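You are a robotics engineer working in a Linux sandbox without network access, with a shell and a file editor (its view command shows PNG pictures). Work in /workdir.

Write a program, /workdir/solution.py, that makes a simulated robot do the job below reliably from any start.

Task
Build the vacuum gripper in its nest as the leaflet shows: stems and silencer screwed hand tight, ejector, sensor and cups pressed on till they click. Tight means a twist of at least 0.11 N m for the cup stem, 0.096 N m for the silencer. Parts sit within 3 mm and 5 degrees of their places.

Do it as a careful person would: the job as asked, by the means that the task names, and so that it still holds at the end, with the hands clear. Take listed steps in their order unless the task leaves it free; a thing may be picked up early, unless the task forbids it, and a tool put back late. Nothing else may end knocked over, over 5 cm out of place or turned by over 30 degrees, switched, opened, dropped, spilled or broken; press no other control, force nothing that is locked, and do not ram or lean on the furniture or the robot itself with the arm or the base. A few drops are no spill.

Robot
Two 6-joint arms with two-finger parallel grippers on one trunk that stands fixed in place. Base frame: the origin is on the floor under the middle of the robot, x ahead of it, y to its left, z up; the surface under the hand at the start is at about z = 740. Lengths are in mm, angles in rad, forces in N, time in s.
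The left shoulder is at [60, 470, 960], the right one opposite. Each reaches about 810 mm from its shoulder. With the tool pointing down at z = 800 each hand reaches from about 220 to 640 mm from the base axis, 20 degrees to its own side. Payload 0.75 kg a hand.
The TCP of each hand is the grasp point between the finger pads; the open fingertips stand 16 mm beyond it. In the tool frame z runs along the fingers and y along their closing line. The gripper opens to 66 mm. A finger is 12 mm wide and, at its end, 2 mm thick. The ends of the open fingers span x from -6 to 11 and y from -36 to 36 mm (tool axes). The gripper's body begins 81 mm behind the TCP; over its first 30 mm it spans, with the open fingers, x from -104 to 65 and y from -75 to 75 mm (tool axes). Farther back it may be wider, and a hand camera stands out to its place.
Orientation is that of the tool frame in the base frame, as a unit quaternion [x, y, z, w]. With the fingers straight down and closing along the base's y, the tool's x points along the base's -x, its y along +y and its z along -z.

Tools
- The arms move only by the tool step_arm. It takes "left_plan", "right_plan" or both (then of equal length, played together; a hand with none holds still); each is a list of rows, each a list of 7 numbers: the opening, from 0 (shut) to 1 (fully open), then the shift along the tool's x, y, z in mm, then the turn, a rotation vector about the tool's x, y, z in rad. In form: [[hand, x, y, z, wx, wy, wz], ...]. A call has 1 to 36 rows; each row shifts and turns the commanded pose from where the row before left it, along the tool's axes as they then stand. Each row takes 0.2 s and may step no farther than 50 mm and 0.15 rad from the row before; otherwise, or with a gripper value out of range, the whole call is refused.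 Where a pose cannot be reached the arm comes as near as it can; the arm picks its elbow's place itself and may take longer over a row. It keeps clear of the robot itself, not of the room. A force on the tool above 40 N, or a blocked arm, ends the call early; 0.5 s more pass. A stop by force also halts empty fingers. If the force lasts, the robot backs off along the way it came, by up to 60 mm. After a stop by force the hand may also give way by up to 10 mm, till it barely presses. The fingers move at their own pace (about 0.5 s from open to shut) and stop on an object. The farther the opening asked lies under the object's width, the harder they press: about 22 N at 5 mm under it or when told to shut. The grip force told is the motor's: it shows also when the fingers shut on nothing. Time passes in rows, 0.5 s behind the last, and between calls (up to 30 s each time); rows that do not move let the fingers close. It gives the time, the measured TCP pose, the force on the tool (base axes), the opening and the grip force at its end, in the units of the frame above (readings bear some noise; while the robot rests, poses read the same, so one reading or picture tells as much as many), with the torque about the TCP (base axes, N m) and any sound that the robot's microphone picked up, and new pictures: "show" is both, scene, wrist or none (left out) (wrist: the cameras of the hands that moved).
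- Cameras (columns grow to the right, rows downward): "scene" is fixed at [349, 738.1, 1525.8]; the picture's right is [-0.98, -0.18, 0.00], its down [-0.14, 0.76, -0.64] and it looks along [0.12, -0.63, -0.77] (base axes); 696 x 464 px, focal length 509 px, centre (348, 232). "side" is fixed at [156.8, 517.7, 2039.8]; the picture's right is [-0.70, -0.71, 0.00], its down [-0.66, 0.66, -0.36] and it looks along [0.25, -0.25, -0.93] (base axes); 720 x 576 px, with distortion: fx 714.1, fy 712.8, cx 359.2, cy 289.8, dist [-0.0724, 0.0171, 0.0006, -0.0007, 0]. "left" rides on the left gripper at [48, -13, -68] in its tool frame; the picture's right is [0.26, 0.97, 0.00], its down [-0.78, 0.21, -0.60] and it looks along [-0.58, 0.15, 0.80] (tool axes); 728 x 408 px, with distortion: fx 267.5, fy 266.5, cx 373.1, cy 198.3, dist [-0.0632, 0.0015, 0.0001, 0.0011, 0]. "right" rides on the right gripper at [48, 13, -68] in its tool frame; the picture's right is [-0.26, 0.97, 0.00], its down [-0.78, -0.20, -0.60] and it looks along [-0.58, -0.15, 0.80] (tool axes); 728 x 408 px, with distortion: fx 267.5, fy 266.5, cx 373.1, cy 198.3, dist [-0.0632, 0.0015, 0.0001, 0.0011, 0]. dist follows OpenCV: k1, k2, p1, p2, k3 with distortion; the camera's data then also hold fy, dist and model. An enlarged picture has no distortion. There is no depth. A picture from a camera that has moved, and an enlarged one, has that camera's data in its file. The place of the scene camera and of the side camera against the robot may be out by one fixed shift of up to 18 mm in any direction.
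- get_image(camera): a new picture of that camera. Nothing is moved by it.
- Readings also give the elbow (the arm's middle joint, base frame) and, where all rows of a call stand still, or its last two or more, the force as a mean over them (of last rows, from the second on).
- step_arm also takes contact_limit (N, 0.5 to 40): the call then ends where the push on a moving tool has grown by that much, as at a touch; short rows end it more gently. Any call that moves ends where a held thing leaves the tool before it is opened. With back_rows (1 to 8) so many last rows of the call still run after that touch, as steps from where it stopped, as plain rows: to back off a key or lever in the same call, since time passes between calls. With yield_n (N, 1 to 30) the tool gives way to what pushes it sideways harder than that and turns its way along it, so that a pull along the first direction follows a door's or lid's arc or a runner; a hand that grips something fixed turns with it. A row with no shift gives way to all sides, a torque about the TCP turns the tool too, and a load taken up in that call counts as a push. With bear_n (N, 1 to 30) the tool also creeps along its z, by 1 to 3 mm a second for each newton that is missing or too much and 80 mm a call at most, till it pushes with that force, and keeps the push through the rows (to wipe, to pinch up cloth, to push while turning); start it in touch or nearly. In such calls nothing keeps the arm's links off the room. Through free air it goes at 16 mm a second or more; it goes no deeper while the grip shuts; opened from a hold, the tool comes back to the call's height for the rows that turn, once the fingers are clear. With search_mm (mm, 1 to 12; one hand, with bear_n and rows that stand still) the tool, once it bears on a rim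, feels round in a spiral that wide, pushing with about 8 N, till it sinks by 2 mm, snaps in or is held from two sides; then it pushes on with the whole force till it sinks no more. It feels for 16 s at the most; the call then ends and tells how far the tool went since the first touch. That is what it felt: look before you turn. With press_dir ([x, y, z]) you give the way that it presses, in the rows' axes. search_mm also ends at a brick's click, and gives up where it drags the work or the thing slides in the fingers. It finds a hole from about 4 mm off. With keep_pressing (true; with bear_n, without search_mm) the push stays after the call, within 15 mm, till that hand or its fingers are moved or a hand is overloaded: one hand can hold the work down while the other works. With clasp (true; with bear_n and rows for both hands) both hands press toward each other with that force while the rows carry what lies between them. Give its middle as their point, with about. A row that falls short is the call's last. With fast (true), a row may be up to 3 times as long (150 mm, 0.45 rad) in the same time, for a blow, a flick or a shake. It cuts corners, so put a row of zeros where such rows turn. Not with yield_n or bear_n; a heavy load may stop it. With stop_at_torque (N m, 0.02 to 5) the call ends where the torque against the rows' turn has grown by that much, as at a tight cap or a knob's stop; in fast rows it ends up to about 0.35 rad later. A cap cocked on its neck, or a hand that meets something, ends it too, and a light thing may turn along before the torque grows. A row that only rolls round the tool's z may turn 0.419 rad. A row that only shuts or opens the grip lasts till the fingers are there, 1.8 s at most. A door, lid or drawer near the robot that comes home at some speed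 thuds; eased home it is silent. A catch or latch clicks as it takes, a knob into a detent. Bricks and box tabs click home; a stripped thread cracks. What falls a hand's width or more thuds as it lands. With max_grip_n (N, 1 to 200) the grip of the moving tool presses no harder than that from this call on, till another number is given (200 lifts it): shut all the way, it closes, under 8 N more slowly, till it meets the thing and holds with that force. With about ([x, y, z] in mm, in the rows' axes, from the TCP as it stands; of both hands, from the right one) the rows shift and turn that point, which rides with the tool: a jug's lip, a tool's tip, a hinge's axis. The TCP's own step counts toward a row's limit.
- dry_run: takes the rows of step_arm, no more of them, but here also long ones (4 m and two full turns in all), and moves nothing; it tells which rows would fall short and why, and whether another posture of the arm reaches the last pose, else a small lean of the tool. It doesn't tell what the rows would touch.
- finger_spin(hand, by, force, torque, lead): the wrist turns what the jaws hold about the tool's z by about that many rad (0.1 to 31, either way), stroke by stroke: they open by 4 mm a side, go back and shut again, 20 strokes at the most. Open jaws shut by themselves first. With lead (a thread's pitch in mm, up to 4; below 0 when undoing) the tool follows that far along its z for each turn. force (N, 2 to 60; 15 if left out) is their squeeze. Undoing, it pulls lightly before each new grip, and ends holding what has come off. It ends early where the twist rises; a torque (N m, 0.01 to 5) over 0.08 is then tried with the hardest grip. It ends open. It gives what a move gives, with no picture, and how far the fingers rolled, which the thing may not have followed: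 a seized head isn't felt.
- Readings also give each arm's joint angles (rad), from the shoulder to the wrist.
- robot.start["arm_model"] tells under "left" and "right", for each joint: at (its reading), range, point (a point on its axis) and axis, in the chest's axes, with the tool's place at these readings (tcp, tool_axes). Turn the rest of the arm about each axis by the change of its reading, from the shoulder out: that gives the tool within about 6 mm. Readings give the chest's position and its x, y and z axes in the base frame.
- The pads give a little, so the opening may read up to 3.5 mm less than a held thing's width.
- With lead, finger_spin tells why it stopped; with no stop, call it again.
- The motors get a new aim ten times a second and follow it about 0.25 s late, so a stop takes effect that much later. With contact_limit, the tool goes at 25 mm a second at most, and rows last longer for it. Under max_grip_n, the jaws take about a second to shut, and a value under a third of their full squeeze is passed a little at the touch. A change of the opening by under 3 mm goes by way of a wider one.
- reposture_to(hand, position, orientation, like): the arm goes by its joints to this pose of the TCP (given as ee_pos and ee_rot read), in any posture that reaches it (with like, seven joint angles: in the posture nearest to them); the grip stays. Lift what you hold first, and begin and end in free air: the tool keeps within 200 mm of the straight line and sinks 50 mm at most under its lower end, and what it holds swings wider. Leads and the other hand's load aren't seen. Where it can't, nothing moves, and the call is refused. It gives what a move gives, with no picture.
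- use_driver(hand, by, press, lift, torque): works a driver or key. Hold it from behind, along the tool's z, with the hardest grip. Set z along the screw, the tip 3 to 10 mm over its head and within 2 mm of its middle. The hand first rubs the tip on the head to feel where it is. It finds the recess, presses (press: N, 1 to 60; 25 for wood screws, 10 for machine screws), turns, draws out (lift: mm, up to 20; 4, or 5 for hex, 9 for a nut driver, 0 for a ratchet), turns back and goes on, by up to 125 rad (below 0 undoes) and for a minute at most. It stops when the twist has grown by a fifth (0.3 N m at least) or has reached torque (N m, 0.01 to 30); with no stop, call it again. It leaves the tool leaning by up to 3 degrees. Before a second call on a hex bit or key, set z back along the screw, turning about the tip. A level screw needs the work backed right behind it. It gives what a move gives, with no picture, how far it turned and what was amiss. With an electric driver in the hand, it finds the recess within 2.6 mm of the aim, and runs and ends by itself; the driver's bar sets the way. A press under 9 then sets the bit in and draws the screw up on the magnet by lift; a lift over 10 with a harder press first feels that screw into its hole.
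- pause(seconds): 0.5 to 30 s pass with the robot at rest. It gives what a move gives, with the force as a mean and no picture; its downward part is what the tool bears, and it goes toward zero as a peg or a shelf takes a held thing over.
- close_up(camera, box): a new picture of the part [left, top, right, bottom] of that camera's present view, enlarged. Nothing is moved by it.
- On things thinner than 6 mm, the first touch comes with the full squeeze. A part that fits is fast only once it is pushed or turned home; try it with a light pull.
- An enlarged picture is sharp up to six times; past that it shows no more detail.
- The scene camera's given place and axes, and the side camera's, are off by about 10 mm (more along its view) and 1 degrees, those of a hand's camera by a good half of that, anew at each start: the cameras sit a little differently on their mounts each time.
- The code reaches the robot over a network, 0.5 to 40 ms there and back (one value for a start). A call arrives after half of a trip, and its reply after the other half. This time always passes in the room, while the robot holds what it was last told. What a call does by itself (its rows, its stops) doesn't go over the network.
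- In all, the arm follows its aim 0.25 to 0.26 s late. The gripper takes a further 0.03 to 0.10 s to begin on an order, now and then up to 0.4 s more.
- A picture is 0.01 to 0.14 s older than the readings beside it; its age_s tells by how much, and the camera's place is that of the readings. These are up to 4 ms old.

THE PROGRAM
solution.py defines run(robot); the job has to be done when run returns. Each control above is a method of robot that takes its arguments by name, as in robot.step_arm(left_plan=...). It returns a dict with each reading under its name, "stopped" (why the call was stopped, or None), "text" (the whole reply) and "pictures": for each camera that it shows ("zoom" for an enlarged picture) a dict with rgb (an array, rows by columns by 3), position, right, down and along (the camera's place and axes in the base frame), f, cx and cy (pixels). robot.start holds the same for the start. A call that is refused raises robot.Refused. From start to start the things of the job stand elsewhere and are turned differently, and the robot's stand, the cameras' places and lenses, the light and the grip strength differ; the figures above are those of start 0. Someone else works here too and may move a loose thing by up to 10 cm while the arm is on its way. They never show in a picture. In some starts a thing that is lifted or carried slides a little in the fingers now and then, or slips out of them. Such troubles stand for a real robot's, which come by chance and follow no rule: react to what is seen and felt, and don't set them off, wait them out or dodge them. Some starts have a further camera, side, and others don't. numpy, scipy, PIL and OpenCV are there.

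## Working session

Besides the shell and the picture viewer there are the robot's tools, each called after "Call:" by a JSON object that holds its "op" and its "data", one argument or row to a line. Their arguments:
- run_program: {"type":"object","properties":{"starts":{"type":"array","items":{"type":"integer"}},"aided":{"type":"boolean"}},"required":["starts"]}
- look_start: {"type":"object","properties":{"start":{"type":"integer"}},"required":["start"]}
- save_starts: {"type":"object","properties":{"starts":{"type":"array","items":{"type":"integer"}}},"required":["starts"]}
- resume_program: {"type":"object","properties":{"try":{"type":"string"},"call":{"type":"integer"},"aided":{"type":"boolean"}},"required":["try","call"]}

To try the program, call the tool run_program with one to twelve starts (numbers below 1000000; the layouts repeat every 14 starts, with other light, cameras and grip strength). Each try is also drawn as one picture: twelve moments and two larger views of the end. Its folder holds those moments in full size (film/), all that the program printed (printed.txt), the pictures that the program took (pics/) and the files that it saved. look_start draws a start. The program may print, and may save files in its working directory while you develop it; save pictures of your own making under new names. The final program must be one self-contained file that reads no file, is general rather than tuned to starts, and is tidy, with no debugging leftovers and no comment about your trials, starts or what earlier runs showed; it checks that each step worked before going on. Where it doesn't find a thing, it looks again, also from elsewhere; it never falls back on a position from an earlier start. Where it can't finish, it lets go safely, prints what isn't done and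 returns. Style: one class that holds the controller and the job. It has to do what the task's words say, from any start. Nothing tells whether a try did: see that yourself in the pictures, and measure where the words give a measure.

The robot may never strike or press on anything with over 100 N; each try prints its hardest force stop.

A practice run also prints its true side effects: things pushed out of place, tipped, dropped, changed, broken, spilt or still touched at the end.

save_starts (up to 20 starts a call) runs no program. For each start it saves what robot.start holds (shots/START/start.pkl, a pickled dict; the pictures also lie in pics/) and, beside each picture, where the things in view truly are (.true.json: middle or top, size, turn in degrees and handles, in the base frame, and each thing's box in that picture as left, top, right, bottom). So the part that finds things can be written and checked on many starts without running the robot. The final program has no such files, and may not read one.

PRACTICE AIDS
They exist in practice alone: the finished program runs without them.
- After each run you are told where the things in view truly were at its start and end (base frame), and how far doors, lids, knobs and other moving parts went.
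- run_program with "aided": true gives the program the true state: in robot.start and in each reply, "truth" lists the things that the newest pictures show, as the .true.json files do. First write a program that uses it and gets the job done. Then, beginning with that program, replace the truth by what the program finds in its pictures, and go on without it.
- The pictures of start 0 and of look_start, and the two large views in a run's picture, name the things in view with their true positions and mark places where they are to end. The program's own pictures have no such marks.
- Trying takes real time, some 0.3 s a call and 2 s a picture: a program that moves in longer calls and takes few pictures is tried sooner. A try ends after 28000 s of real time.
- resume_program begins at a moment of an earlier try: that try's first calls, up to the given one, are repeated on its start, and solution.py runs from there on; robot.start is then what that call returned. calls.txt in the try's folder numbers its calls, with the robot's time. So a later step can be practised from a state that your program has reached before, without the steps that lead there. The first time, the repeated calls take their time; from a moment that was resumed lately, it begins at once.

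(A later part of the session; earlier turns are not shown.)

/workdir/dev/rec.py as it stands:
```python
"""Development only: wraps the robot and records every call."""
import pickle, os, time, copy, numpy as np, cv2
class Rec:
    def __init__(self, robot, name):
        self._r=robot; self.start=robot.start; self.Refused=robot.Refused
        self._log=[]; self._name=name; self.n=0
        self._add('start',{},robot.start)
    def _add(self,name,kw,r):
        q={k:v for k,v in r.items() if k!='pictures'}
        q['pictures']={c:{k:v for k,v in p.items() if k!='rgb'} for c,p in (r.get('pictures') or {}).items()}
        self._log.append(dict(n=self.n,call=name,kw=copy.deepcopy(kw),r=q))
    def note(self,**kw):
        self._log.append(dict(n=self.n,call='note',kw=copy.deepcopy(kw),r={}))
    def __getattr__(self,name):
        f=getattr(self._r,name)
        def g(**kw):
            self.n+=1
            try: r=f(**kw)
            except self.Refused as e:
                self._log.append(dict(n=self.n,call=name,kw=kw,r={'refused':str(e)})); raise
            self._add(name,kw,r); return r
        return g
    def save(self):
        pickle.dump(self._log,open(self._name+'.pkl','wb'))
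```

```bash
cd /workdir; wc -l dev/part1.py dev/part2.py dev/harness.py dev/e_drop.py; cat dev/part1.py
```

```text
  685 dev/part1.py
  814 dev/part2.py
  120 dev/harness.py
   23 dev/e_drop.py
 1642 total
"""Builds the vacuum gripper in its nest.

Each arm is calibrated by looking at its own fingers and at the gripper frame. Parts are found by colour and
then measured by laying their outline onto enlarged pictures of the hand cameras. The left hand fits them all;
the right hand brings the cups that it cannot reach. Where a hole is too far for an upright hand, the hand
leans, and screws by swinging round the part's axis. Lengths are in mm, angles in rad.
"""
from types import SimpleNamespace as Record

import cv2
import numpy as np
from scipy.ndimage import gaussian_filter1d, minimum_filter1d
from scipy.optimize import least_squares
from scipy.spatial import ConvexHull
from scipy.spatial.transform import Rotation

cv2.setNumThreads(1)

UP = np.array([0., 0., 1.])
DEG = np.pi / 180
TURN = 2 * np.pi


# ---------------------------------------------------------------- poses

def rot(v):
    return cv2.Rodrigues(np.asarray(v, float))[0]


def rotvec(R):
    return Rotation.from_matrix(R).as_rotvec()


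def pose(R=None, t=(0, 0, 0)):
    T = np.eye(4)
    T[:3, 3] = t
    if R is not None:
        T[:3, :3] = R
    return T


def twist(x):
    return pose(rot(x[3:6]), x[:3])


def untwist(T):
    return np.r_[T[:3, 3], rotvec(T[:3, :3])]


def inv(T):
    return pose(T[:3, :3].T, -T[:3, :3].T @ T[:3, 3])


def apply(T, points):
    return np.asarray(points, float) @ T[:3, :3].T + T[:3, 3]


def unit(v):
    return v / np.maximum(np.linalg.norm(v, axis=-1, keepdims=True), 1e-12)


def flat(v):
    """The length of a vector seen from above."""
    return np.hypot(v[..., 0], v[..., 1])


def squared(M):
    u, _, v = np.linalg.svd(M)
    return u @ v


def shifted(T, d):
    return pose(t=d) @ T


def raised(T, dz):
    return shifted(T, UP * dz)


def swung(T, point, turn):
    """T turned by a rotation vector about a point."""
    return pose(t=point) @ pose(rot(turn)) @ pose(t=-np.asarray(point)) @ T


def yawed(T, point, yaw):
    """T turned about the upright through a point till it has that yaw."""
    return swung(T, point, UP * (yaw - yaw_of(T)))


def facing(yaw, lean):
    """Tool axes with the fingers down and their tips leaning towards the bearing yaw."""
    return rot(UP * yaw) @ rot([0, np.pi - lean, 0])


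def yaw_of(T):
    return np.arctan2(-T[0, 1], T[1, 1])


def tilt_of(T):
    return np.arccos(min(T[2, 2], 1))


def sigmas(mm, degrees):
    return np.r_[np.broadcast_to(mm, 3), np.broadcast_to(degrees, 3) * DEG]


def root_of(weight, floor):
    """The square root of a weight matrix, with some doubt of its own added."""
    spread = np.linalg.inv(weight + np.diag(sigmas(100, 50) ** -2.)) + np.diag(floor ** 2)
    return np.linalg.cholesky(np.linalg.inv(spread)).T


# ---------------------------------------------------------------- shapes
# A shape has convex solids (rows of planes) and gives its contour as seen from a point:
# positions, tangents, outward directions, and whether they lie on the silhouette.

def corners_of(xs, ys, zs):
    return [(x, y, z) for x in xs for y in ys for z in zs]


def circle(radius, step):
    n = max(12, int(TURN * radius / step))
    a = np.arange(n) * TURN / n
    return np.c_[np.cos(a), np.sin(a), 0 * a], np.c_[-np.sin(a), np.cos(a), 0 * a]


def spaced(p, q, step):
    n = int(np.linalg.norm(q - p) / step) + 1
    return p + (q - p) * ((np.arange(n) + .5) / n)[:, None]


def block(corners, creases=True, keep=None):
    """The convex hull of some corners."""
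    corners = np.array(corners, float)
    hull = ConvexHull(corners)
    faces = hull.equations
    edges = [(*corners[np.delete(hull.simplices[a], k)], faces[a, :3], faces[b, :3])
             for a in range(len(faces)) for k, b in enumerate(hull.neighbors[a])
             if a < b and faces[a, :3] @ faces[b, :3] < .9999]
    edges = [edge for edge in edges if np.linalg.norm(edge[1] - edge[0]) > 3]
    grazing = .2 if creases else 0

    def contour(eye, step):
        for p, q, a, b in edges:
            P = spaced(p, q, step)
            sight = unit(eye - P)
            fa, fb = sight @ a > grazing, sight @ b > grazing
            m = fa | fb if creases else fa != fb
            if keep:
                m &= keep(P)
            one = np.ones((m.sum(), 1))
            yield P[m], one * unit(q - p), one * (a + b), (fa != fb)[m]

    return Record(solids=[faces[np.unique(faces.round(4), axis=0, return_index=True)[1]]], contour=contour)


def bar(xs, ys, zs, bevel):
    """A box with bevelled edges."""
    corners = np.array(corners_of(xs, ys, zs), float)
    inward = np.sign(corners.mean(0) - corners) * bevel
    return block(np.vstack([corners + inward * (1 - axis) for axis in np.eye(3)]))


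def ring(centre, radius):
    """A level circle on a face: the rim of a hole, or a mark."""
    def contour(eye, step):
        if eye[2] > centre[2]:
            out, along = circle(radius, step / 2)
            yield np.array(centre) + out * radius, along, -out, np.zeros(len(out), bool)

    return Record(solids=[], contour=contour)


def lathed(profile):
    """A body of revolution about z, from (radius, height) pairs going up."""
    p = np.vstack([[0, profile[0][1]], profile, [0, profile[-1][1]]]).astype(float)
    d = unit(np.diff(p, axis=0))
    normal = np.c_[d[:, 1], -d[:, 0]]
    solids = []
    for (r0, z0), (r1, z1) in zip(p, p[1:]):
        if z1 > z0:
            k = (r1 - r0) / (z1 - z0)
            wall = np.c_[circle(10, np.pi)[0] - k * UP, np.full(20, k * z0 - .99 * r0)] / np.hypot(1, k)
            solids.append(np.vstack([wall, [0, 0, 1, -z1], [0, 0, -1, z0]]))

    def contour(eye, step):
        for i in range(1, len(p) - 1):
            out, along = circle(p[i, 0], step)
            P = out * p[i, 0] + UP * p[i, 1]
            A, B = [out * n[0] + UP * n[1] for n in normal[i - 1:i + 1]]
            fa, fb = ((eye - P) * A).sum(1) > 0, ((eye - P) * B).sum(1) > 0
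            m = fa | fb
            yield P[m], along[m], (A + B)[m], (fa != fb)[m]
            k = normal[i] @ (p[i] - [0, eye[2]]) / (normal[i, 0] * flat(eye) + 1e-9)
            if d[i, 1] > 0 and np.linalg.norm(p[i + 1] - p[i]) >= 1.5 and abs(k) < 1:
                line = spaced(p[i], p[i + 1], step)
                one = np.ones((len(line), 1))
                for a in np.arctan2(eye[1], eye[0]) + np.arccos(k) * np.array([-1, 1]):
                    e = np.array([[np.cos(a), np.sin(a), 0], UP])
                    yield line @ e, one * (d[i] @ e), one * (normal[i] @ e), np.ones(len(line), bool)

    return Record(solids=solids, contour=contour)


def placed(shapes, T):
    """The solids of the shapes, moved by T."""
    return [planes @ inv(T) for shape in shapes for planes in shape.solids]


def moved(shape, offset):
    def contour(eye, step):
        for P, *rest in shape.contour(eye - offset, step):
            yield (P + offset, *rest)

    return Record(solids=placed([shape], pose(t=offset)), contour=contour)


def crossed(planes, eye, points, grow, reach=1.):
    """Which of the sight lines from eye to the points pass through a convex solid."""
    a = planes[:, :3] @ eye + planes[:, 3] - grow
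    b = planes[:, :3] @ (points - eye).T + 1e-12
    t = -a[:, None] / b
    return np.where(b < 0, t, 0).max(0, initial=0) < np.where(b > 0, t, reach).min(0, initial=reach)


def outline(shapes, eye, step):
    """The visible contour of the shapes: points, tangents, outward directions, silhouette flags."""
    P, T, N, rim = [np.concatenate(x) for x in zip(*[c for shape in shapes for c in shape.contour(eye, step)])]
    solids = [planes for shape in shapes for planes in shape.solids]
    seen = np.ones(len(P), bool)
    for planes in solids:
        seen &= ~crossed(planes, eye, P, -.1)
    P, T, N, rim = P[seen], T[seen], N[seen], rim[seen]
    out = np.cross(T, P - eye)
    out = unit(out * np.sign((out * N).sum(1))[:, None])
    for planes in solids:
        rim &= ~crossed(planes, eye, P + .6 * out, 0, 9)
    return P, T, out, rim


def cloud(corners, step):
    """Points spread over the convex hull of some corners."""
    corners = np.array(corners, float)
    P = np.vstack([corners] + [spaced(corners[face[k - 1]], corners[face[k]], step)
                               for face in ConvexHull(corners).simplices for k in range(3)])
    return P[np.unique(np.rint(1.5 * P / step), axis=0, return_index=True)[1]]


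# ---------------------------------------------------------------- pictures

def view_of(picture):
    """A picture with its camera."""
    rgb = np.asarray(picture['rgb'], np.float32)
    axes = squared(np.array([picture[k] for k in ('right', 'down', 'along')]).T)
    return Record(rgb=rgb, size=np.array(rgb.shape[1::-1]), place=pose(axes, picture['position']), maps=None,
                  f=np.array([picture['f'], picture.get('fy', picture['f'])], float),
                  centre=np.array([picture['cx'], picture['cy']], float) - .5,
                  dist=np.array(picture.get('dist', np.zeros(5)), float))


def project(view, P):
    depth = np.maximum(P[..., 2], 1e-3)
    x, y = P[..., 0] / depth, P[..., 1] / depth
    k1, k2, p1, p2, k3 = view.dist
    r = np.minimum(x * x + y * y, 3.5)
    g = 1 + r * (k1 + r * (k2 + r * k3))
    return np.stack([x * g + 2 * p1 * x * y + p2 * (r + 2 * x * x),
                     y * g + 2 * p2 * x * y + p1 * (r + 2 * y * y)], -1) * view.f + view.centre


def rays(view, pixels):
    pixels = np.atleast_2d(np.array(pixels, float))
    P = np.c_[(pixels - view.centre) / view.f, np.ones(len(pixels))]
    for _ in range(30):
        P[:, :2] += (pixels - project(view, P)) / view.f
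    return unit(P)


def in_sight(view, P, blockers=()):
    """Which points (camera axes) lie in the picture and behind none of the blockers."""
    u = project(view, P)
    seen = (u > 3).all(1) & (u < view.size - 4).all(1) & (P[:, 2] > 15)
    for planes in blockers:
        seen &= ~crossed(planes, np.zeros(3), P, .5)
    return seen


def colour_map(view, name):
    """How much each pixel has the named colour, from 0 to 1, judged against the grey of the table."""
    if view.maps is None:
        rgb = cv2.GaussianBlur(view.rgb, (0, 0), .7)
        some = rgb[::4, ::4].reshape(-1, 3)
        bright = some.mean(1)
        grey = some[(np.ptp(some, axis=1) < .3 * bright) & (bright >= np.percentile(bright, 60)) & (bright < 245)]
        table = np.median(grey, 0) if len(grey) > 50 else np.full(3, 140.)
        r, g, b = np.moveaxis(rgb * table.mean() / table, 2, 0)
        light = (r + g + b) / 3 / table.mean()

        def over(p, q, low, high):
            return np.clip(((p - q) / (p + q + 20) - low) / (high - low), 0, 1)

        view.maps = dict(blue=over(b, r, .1, .3), green=over(g, r, .06, .2) * over(g, b, 0, .08),
                         red=over(r, g, .14, .28), warm=over(r, b, .05, .17) * (1 - over(r, g, .16, .26)),
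                         yellow=over(g, b, .3, .45), dark=np.clip((.75 - light) / .3, 0, 1),
                         white=np.clip((light - 1.15) / .15, 0, 1))
    return view.maps[name].astype(np.float32)


def sample(image, pixels):
    at = np.asarray(pixels, np.float32)
    at = at if at.ndim == 3 else at[None]
    return cv2.remap(image, at[..., 0], at[..., 1], cv2.INTER_LINEAR, borderMode=cv2.BORDER_REPLICATE)


def crossings(view, pixels, normals, reach, colour):
    """Along each normal, in half pixels from -reach on: the strength of the edge there (1 is clear)."""
    image = view.rgb if colour is None else colour_map(view, colour)
    s = np.arange(-reach - 1, reach + 1.1, .5)
    line = pixels[:, None] + s[None, :, None] * normals[:, None]
    aside = np.c_[-normals[:, 1], normals[:, 0]][:, None]
    profile = sum(sample(image, line + k * aside) for k in (-1.5, 0, 1.5)) / 3
    drop = profile[:, :-4] - profile[:, 4:]
    return s[2:-2], np.linalg.norm(drop, axis=2) / 8 if colour is None else drop / .15


def nearest_edges(view, pixels, normals, reach, colour):
    """How far along each normal the nearest strong edge lies, and whether there is one."""
    s, strength = crossings(view, pixels, normals, reach + 1.5, colour)
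    mid = strength[:, 1:-1]
    score = mid * (mid >= strength[:, :-2]) * (mid > strength[:, 2:]) * np.exp(-.5 * (s[1:-1] / reach) ** 2)
    rows, k = np.arange(len(pixels)), score.argmax(1) + 1
    a, b, c = strength[rows, k - 1], strength[rows, k], strength[rows, k + 1]
    return s[k] + .25 * (a - c) / np.minimum(a - 2 * b + c, -1e-9), (score.max(1) > 0) & (b > 1)


def fit_pose(view, shapes, guess, doubt, blockers=(), step=.7, colour=None, reach=0.):
    """The pose of shapes in a camera's axes, found by laying their outline onto the picture's edges.

    With a colour, the silhouette is first drawn to that colour's border, from reach (mm) away and then ever less.
    Without, poses round about are tried for how well the whole contour meets edges (merit).
    doubt tells how far the guess may be out, in its own axes. score and share are the parts of the contour and
    of the silhouette that lie on an edge in the end.
    """
    fit = Record(T=guess, x=np.zeros(6), weight=np.zeros((6, 6)), share=0, score=0, count=0, merit=0)
    scale = view.f[0] / np.linalg.norm(guess[:3, 3])
    near = max(2., .25 * scale)

    def contour(silhouette):
        P, along, out, rim = outline(shapes, inv(fit.T)[:3, 3], step)
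        use = in_sight(view, apply(fit.T, P), blockers) & (rim | (not silhouette))
        if use.sum() < 10:
            raise LookupError
        P, along, out = P[use], along[use], out[use]
        u, ahead, outside = [project(view, apply(fit.T, P + .05 * d)) for d in (0, along, out)]
        normals = unit(ahead - u)[:, ::-1] * [-1, 1]
        normals *= np.sign(((outside - u) * normals).sum(1))[:, None]
        J = np.stack([((project(view, apply(guess @ twist(fit.x + e * h), P)) - u) * normals).sum(1) / h
                      for e, h in zip(np.eye(6), sigmas(1e-3, 1e-3))], 1)
        return u, normals, J, rim[use]

    def shift(dx):
        fit.x = fit.x + dx
        fit.T = guess @ twist(fit.x)

    def draw(pixels, border=None):
        u, normals, J, rim = contour(border is not None)
        offset, found = nearest_edges(view, u, normals, pixels, border)
        dx = np.zeros(6)
        for k in range(6):
            spread = max(pixels / 3 * .7 ** k, .2 * near)
            w = found / (1 + ((J @ dx - offset) / spread) ** 2) ** 2 / (spread * (2 if border else 3)) ** 2
            fit.weight = J.T @ (w[:, None] * J)
            dx = np.linalg.solve(fit.weight + np.diag(doubt ** -2.), J.T @ (w * offset) - fit.x / doubt ** 2)
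        shift(dx)
        return found & (abs(J @ dx - offset) < .45 * near), rim

    def search(pixels):
        u, normals, J, _ = contour(False)
        few = slice(None, None, len(u) // 300 + 1)
        s, strength = crossings(view, u[few], normals[few], 5 * pixels, None)
        strength, J = np.log1p(strength ** 2).astype(np.float32), J[few]
< truncated lines 388-391 >
...35, .25, .17, .1):
            blurred = gaussian_filter1d(strength, size * pixels * .5, axis=1)
            tries = np.vstack([best, best[chance.integers(30, size=1000)] + size * chance.normal(size=(1000, 6)) @ moves.T])
            at = np.einsum('ij,jk', np.float32(2 * tries), np.ascontiguousarray(J.T, np.float32)) - np.float32(2 * s[0])
            merit = cv2.remap(blurred, at, rows, cv2.INTER_NEAREST, borderMode=cv2.BORDER_REPLICATE).mean(1)
            merit = merit - .01 * (((fit.x + tries) / doubt) ** 2).sum(1)
            best = tries[np.unique(-merit, return_index=True)[1].take(range(30), mode='clip')]
        fit.merit = merit.max()
        shift(best[0])

    try:
        if colour:
            pixels = min(reach * scale, 60)
            while pixels > 1.5 * near:
                draw(pixels, colour)
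                pixels *= .6
            draw(1.5 * near, colour)
            draw(1.5 * near)
        else:
            for pixels in (scale, .6 * scale, .4 * scale):
                search(max(pixels, 2.))
        good, rim = draw(near if colour else near / 2)
    except LookupError:
        return fit
    fit.count, fit.score, fit.share = int(good.sum()), good.mean(), good[rim].sum() / max(rim.sum(), 1)
    return fit


def centred(view, shapes, T, colour, reach):
    """T moved across the picture, by reach (mm) at most, to where the shapes best cover that colour."""
    scale = view.f[0] / T[2, 3]
    shrink = min(1, 2 / scale)
    image = cv2.resize(colour_map(view, colour), None, fx=shrink, fy=shrink, interpolation=cv2.INTER_AREA)
    u = (project(view, apply(T, outline(shapes, inv(T)[:3, 3], 2.)[0])) + .5) * shrink - .5
    corner = np.floor(u.min(0)) - 6
    mask = np.zeros((np.ptp(u, axis=0) + 14).astype(int)[::-1], np.float32)
    cv2.fillConvexPoly(mask, cv2.convexHull(np.rint(u - corner).astype(np.int32)), 1)
    mask = 1.7 * mask - .7 * cv2.dilate(mask, np.ones((9, 9)))
    cover = cv2.filter2D(image, -1, mask, anchor=(0, 0), borderType=cv2.BORDER_CONSTANT)
    offsets = (np.indices(cover.shape)[::-1].reshape(2, -1).T - corner) / (scale * shrink)
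    cover = cover.ravel() * np.clip(1 - .5 * (flat(offsets) / reach) ** 4, 0, 1)
    return shifted(T, (*offsets[cover.argmax()], 0)) if cover.max() > 0 else T


def fit_part(view, kind, guess, doubt, blockers, reach, whole=False):
    """A part's pose in the camera's axes, from a guess and from where its colour lies; whole: with its spigot."""
    starts = [centred(view, kind.coloured, guess, kind.colour, reach)]
    if np.linalg.norm(starts[0][:3, 3] - guess[:3, 3]) > .7:
        starts.append(guess)
    if whole and kind.body != kind.colour:
        starts.append(centred(view, kind.shapes, guess, kind.body, reach))
    fits = [fit_pose(view, kind.whole if whole else kind.shapes, T @ pose(rot(UP * spin)), doubt, blockers)
            for T in starts for spin in kind.spins]
    return max(fits, key=lambda fit: fit.merit)


# ---------------------------------------------------------------- the things of the job
# The frame's origin is the middle of its top; y points towards the ejector's hole.
# A part's origin is the middle of the face that it seats on, with z up.

TABLE_Z, HOLDER_Z, FRAME_Z = 740., 758., 794.
CORNERS = [(49, -78), (49, 78), (-49, -78), (-49, 78)]
HOLES = {(0, 0): 5.4, (0, 43): 6.8, (0, -43): 4.6, **dict.fromkeys(CORNERS, 5.9)}
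FRAME = [bar(xs, ys, (-18, 0), .6) for xs, ys in (((-64, 64), (63, 93)), ((-64, 64), (-93, -63)), ((-20, 20), (-63, 63)))]
FRAME += [ring((*xy, 0), radius) for xy, radius in HOLES.items()]
PAD = np.array([3., 0., 11.])  # the middle of the fingertips, in the tool's axes


def kind_of(name, colour, shapes, radius, height, spigot, bore, grip, **more):
    """A kind of part. It is held at the height grip with the point pad of the fingers, and its spigot (of the
    radius bore) enters at the height mouth over the frame. It is screwed to the twist tight, or pressed with up
    to force. middle is the height of its colour; slope is that of its axis when it lies on the table."""
    usual = dict(body=colour, coloured=shapes, middle=.5 * height, spins=[0], pad=PAD, seat=0, mouth=0, tight=None, force=None,
                 lean=0, slope=0, posts=[(radius + .5, height)],
                 hull=[lathed([(radius + 1, 0), (radius + 1, height + 1)])],
                 whole=shapes + [lathed([(bore - .5, -spigot), (bore, .5 - spigot), (bore, 0)])] if spigot else shapes)
    return Record(name=name, colour=colour, shapes=shapes, radius=radius, height=height, spigot=spigot, grip=grip,
                  **{**usual, **more})


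HEXAGON = [(r * np.cos(a), r * np.sin(a), z) for a in np.arange(6) * 60 * DEG
           for r, z in ((10.4, .6), (10.4, 5.4), (9.7, 6))]
SILENCER = kind_of('silencer', 'warm', [lathed([(9, 6), (9, 27), (7, 30)]), block(HEXAGON)], 9, 30, 7, 5, 14,
                   spins=np.array([0, 20, 40]) * DEG, tight=.096)
EJECTOR = kind_of('ejector', 'warm', [lathed([(10.2, 0), (11, .8), (11, 5), (11, 7), (11, 23.2), (10.2, 24)]),
                                      ring((0, 0, 24.2), 5)], 11, 24, 13, 6.5, 13, force=24)
CAP = [(6.5, 26), (6.5, 28.2), (5.7, 29)]
SENSOR = kind_of('sensor', 'green', [lathed([(8.2, 0), (9, .8), (9, 25.2), (8.2, 26), *CAP])], 9, 29, 11, 4.3, 14,
                 body='dark', coloured=[lathed(CAP)], middle=27.5, force=20)
STEM = kind_of('stem', 'warm', [lathed([(10, 0), (10.8, 1.2), (10.8, 16.8), (10, 18), (7.5, 18), (7.5, 23.2),
                                        (6.8, 24), (4, 24), (4, 31.5), (3, 33)])], 11, 33, 8, 5.5, 10,
               posts=[(11, 18), (7.5, 24), (4, 33)], middle=13, tight=.11)
CUP = kind_of('cup', 'red', [lathed([(9, 0), (9, 11), (15, 14), (15, 15), (10.5, 18), (15, 21), (15, 22), (11.5, 24),
                                     (18, 29), (17.5, 29.6)])], 18, 29.6, 0, 0, 29,
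              pad=np.array([1.5, 0., -2.]), middle=20, seat=24, mouth=33, force=12, lean=19 * DEG, slope=7 * DEG)


def gripping(kind, base, yaw, lean):
    """The tool's pose to hold a part that stands at base. From the side it is held with the fingertips."""
    R = facing(yaw, lean)
    pad, height = (kind.pad, kind.grip) if abs(lean) < 48 * DEG else (PAD, min(kind.grip, 18))
    return pose(R, base + UP * height - R @ pad)


def side_hold(kind, lean):
    """The tool's pose in the axes of a part that it holds by its sides, at that lean to its axis."""
    return gripping(kind, np.zeros(3), np.pi * (lean < 0), lean)


def end_holds(kind):
    """The tool's poses in the axes of a lying part that it holds by its ends."""
    turns = [rot(UP * lean) @ [[0, 0, 1], [side, 0, 0], [0, side, 0]]
             for lean in (0, .15, -.15, .35, -.35, .6, -.6) for side in (1, -1)]
    return [pose(R, UP * (kind.height - kind.spigot) / 2 - R @ PAD) for R in turns]


def span(kind, hold):
    """A part's width between the fingers."""
    return kind.height + kind.spigot if abs(hold[2, 1]) > .7 else 2 * kind.radius


def lying(kind, spot, heading):
    """The pose of a part that lies on a spot with its top towards a heading."""
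    R = rot(UP * heading) @ rot([0, np.pi / 2 - kind.slope, 0])
    return pose(R, spot + UP * min(kind.radius, 15) - R[:, 2] * kind.height / 2)


def resting(T):
    """A round part's pose without its spin: exactly on end where it nearly is, else with its x downwards."""
    axis = T[:3, 2]
    if abs(axis[2]) > .95:
        return pose(np.diag([1, np.sign(axis[2]), np.sign(axis[2])]), T[:3, 3])
    side = unit(np.cross(UP, axis))
    return pose(np.c_[np.cross(side, axis), side, axis], T[:3, 3])


def upright(T):
    return T[2, 2] > .95


# ---------------------------------------------------------------- the hand, in the tool's axes

WEDGE = np.array([(8.05, 0, 16), (-2.1, 0, 16), (7.8, 1.8, 16), (-2, 1, 16),
                  (15.5, 3.8, -25), (-16.1, 3.8, -25), (16, 19.8, -25), (-16, 19.8, -25)])
KNUCKLE = np.array([(x, y, z) for x, z in ((16, -22), (26, -46), (27, -56), (20, -75), (-26, -75), (-26, -50), (-16, -22))
                    for y in (5, 26)], float)
FINGER_POINTS = np.vstack([cloud(WEDGE, 4), cloud(KNUCKLE, 7)])
BODY_POINTS = np.vstack([cloud(corners_of(*box), 12) for box in (
    ((-22, 31), (-75, 75), (-96, -68)), ((-110, -35), (-22, 22), (-130, -86)), ((-35, 25), (-30, 30), (-200, -96)))])
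CAMERA_POINTS = cloud(corners_of((-9, 9), (-9, 9), (-19, 0)), 4)


def both_sides(points, width):
    return [(points + [0, width / 2, 0]) * [1, side, 1] for side in (-1, 1)]


def fingers(width):
    return [block(corners, creases=False, keep=lambda P: P[:, 2] > -8) for corners in both_sides(WEDGE, width)]


def own_blockers(arm):
    """What of the hand lies in its camera's view."""
    return placed([block(c) for c in both_sides(WEDGE, arm.width) + both_sides(KNUCKLE, arm.width)], inv(arm.mount))


def hand_points(arm, width):
    return np.vstack([*both_sides(FINGER_POINTS, width), BODY_POINTS, apply(arm.mount, CAMERA_POINTS)])


def clearance(P, posts):
    """How far points keep from upright cylinders (x, y, radius, top), up to 15 mm."""
    x, y, radius, top = np.reshape(posts, (-1, 4)).T
    P = P[P[:, 2] < top.max(initial=0) + 15]
    return np.maximum(np.hypot(P[:, :1] - x, P[:, 1:2] - y) - radius, P[:, 2:] - top).min(initial=15)


# ---------------------------------------------------------------- an arm
# q are joint readings. read() is the tool's pose as the robot reckons it, tool() where it truly is.

JOINTS = [0, 1, 3, 4, 5, 6]
STIFFNESS = np.array([43., 265., 227., 10., 37., 10.4])  # N m / rad


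def arm_of(name, start):
    """An arm's kinematics, its calibration, what it was last told and what it holds."""
    model = start['arm_model'][name]
    chest = pose(squared(np.array(start['chest axes']).T), start['chest position'])
    arm = Record(name=name, home=np.array(model['at'])[JOINTS], limits=np.array(model['range'])[JOINTS],
                 points=apply(chest, np.array(model['point'])[JOINTS]),
                 axes=unit(np.array(model['axis'])[JOINTS]) @ chest[:3, :3].T,
                 rest=chest @ pose(squared(np.array(model['tool_axes']).T), model['tcp']),
                 lens=view_of(start['pictures'][name]), offsets=np.zeros(6), trim=np.zeros(6),
                 sense=np.zeros(6), opening=66., command=None, astray=True, frame=None, held=None)
    arm.zero = chain(arm, np.zeros(6))
    take_readings(arm, start)
    arm.aim = arm.q
    arm.drawn_mount = arm.mount = inv(read(arm, arm.q)) @ arm.lens.place
    return arm


def take_readings(arm, reply):
    T = pose(Rotation.from_quat(reply[arm.name + '_ee_rot']).as_matrix(), reply[arm.name + '_ee_pos'])
    q = np.array(reply[arm.name + '_joint angles'])[JOINTS]
    J, U = jacobian(arm, q) / sigmas(.06, .05)[:, None], read(arm, q)
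    miss = np.r_[T[:3, 3] - U[:3, 3], rotvec(T[:3, :3] @ U[:3, :3].T)] / sigmas(.06, .05)
    arm.q = q + np.linalg.solve(J.T @ J + np.eye(6) / .0007 ** 2, J.T @ miss)
    arm.width, arm.twist = reply[arm.name + '_gripper_width'], reply[arm.name + '_torque'][2]


def chain(arm, q):
    R, t, axes, points = np.eye(3), np.zeros(3), [], []
    for axis, point, angle in zip(arm.axes, arm.points, q - arm.home):
        axes.append(R @ axis)
        points.append(R @ point + t)
        turn = rot(axis * angle)
        R, t = R @ turn, t + R @ (point - turn @ point)
    return pose(R, t) @ arm.rest, np.array(axes), np.array(points)


def read(arm, q):
    return chain(arm, q)[0]


def tool(arm, q=None):
    return read(arm, (arm.q if q is None else q) + arm.offsets)


def camera(arm):
    return tool(arm) @ arm.mount


def bearing(arm, point):
    return np.arctan2(point[1] - arm.points[1, 1], point[0] - arm.points[1, 0])


def jacobian(arm, q, point=(0, 0, 0)):
    T, axes, points = chain(arm, q)
    return np.vstack([np.cross(axes, apply(T, point) - points).T, axes.T])


def solve(arm, T):
    """Joint readings that put the tool at T, or as near as it reaches; elbow up and wrist unflipped."""
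    zero, axes, points = arm.zero
    upper, fore = points[2] - points[1], points[4] - points[2]
    a, b = np.linalg.norm(upper), np.linalg.norm(fore)
    wrist = apply(T @ inv(zero), points[4]) - points[1]
    bend = np.arccos(np.clip((wrist @ wrist - a * a - b * b) / (2 * a * b), -1, .98))
    crook = np.arctan2(upper[0], upper[2])
    lean = np.arctan2(flat(wrist), wrist[2]) - np.arctan2(b * np.sin(bend), a + b * np.cos(bend))
    q = np.array([np.arctan2(wrist[1], wrist[0]) * np.sign(axes[0, 2]), lean - crook, bend + crook, 0, 0, 0])
    M = read(arm, q)[:3, :3].T @ T[:3, :3]
    angles = np.arctan2(M[1, 2], M[0, 2]), np.arccos(np.clip(M[2, 2], -1, 1)), np.arctan2(M[2, 1], -M[2, 0])
    q[3:] = angles * np.sign([axes[3, 2], axes[4, 1], axes[5, 2]])
    return q - arm.offsets


def easy(arm, T):
    """Whether the arm gets there well bent, with the wrist not straight and no joint at its stop."""
    q = solve(arm, T)
    return q[2] > .5 and q[4] > .35 and abs(q[3]) < 2.2 and (abs(q - arm.limits.mean(1)) < np.ptp(arm.limits, axis=1) / 2 - .1).all()


def slack(arm, q):
    """How far beyond its command a joint comes to rest, for weight and friction: that band's middle and half width."""
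    lever = -jacobian(arm, q)[2] / 1000
    low = np.array([-.003, .011 * lever[1], 0, -.0035, .03 * lever[4] - .002, -.0035])
    high = np.array([.003, .008 + .056 * lever[1], .014, .0035, .03 * lever[4] + .006, .003])
    return (low + high) / 2 + arm.trim, (high - low) / 2


def inch(arm, point, goal):
    """Joint readings that bring a point of the tool to a goal nearby, by the shoulder and the wrist alone."""
    q = arm.q.copy()
    for _ in range(3):
        J = jacobian(arm, q + arm.offsets, point)[:3, [1, 3, 4]]
        q[[1, 3, 4]] += np.linalg.solve(J.T @ J + 100 * np.eye(3), J.T @ (goal - apply(tool(arm, q), point)))
    return q


def adjust(arm, hand, sights):
    """Fit the joints' offsets, the camera's mount and the frame's place to the sights of the fingers and the frame."""
    prior = np.r_[np.full(6, 2.5 * DEG), sigmas(6, .7), 100, 100, 4, .5]
    start = np.r_[arm.offsets, untwist(arm.mount @ inv(arm.drawn_mount)), arm.frame[:3, 3], yaw_of(arm.frame)]
    centre = np.r_[np.zeros(12), start[12:14], FRAME_Z, start[15]]
    roots = [root_of(fit.weight, sigmas(.6, .15)) for _, fit in sights]
    hand_root = hand and root_of(hand.weight, sigmas(.15, .1))

    def unpack(x):
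        return x[:6], twist(x[6:12]) @ arm.drawn_mount, pose(rot(UP * x[15]), x[12:15])

    def misses(x):
        offsets, mount, frame = unpack(x)
        out = [(x - centre) / prior] + ([hand_root @ untwist(inv(mount @ hand.T))] if hand else [])
        for (q, fit), root in zip(sights, roots):
            r = root @ untwist(inv(read(arm, q + offsets) @ mount @ fit.T) @ frame)
            out.append(r / (1 + r @ r / 16) ** .25)
        return np.concatenate(out)

    arm.offsets, arm.mount, arm.frame = unpack(least_squares(misses, start, x_scale=prior, max_nfev=20).x)
```

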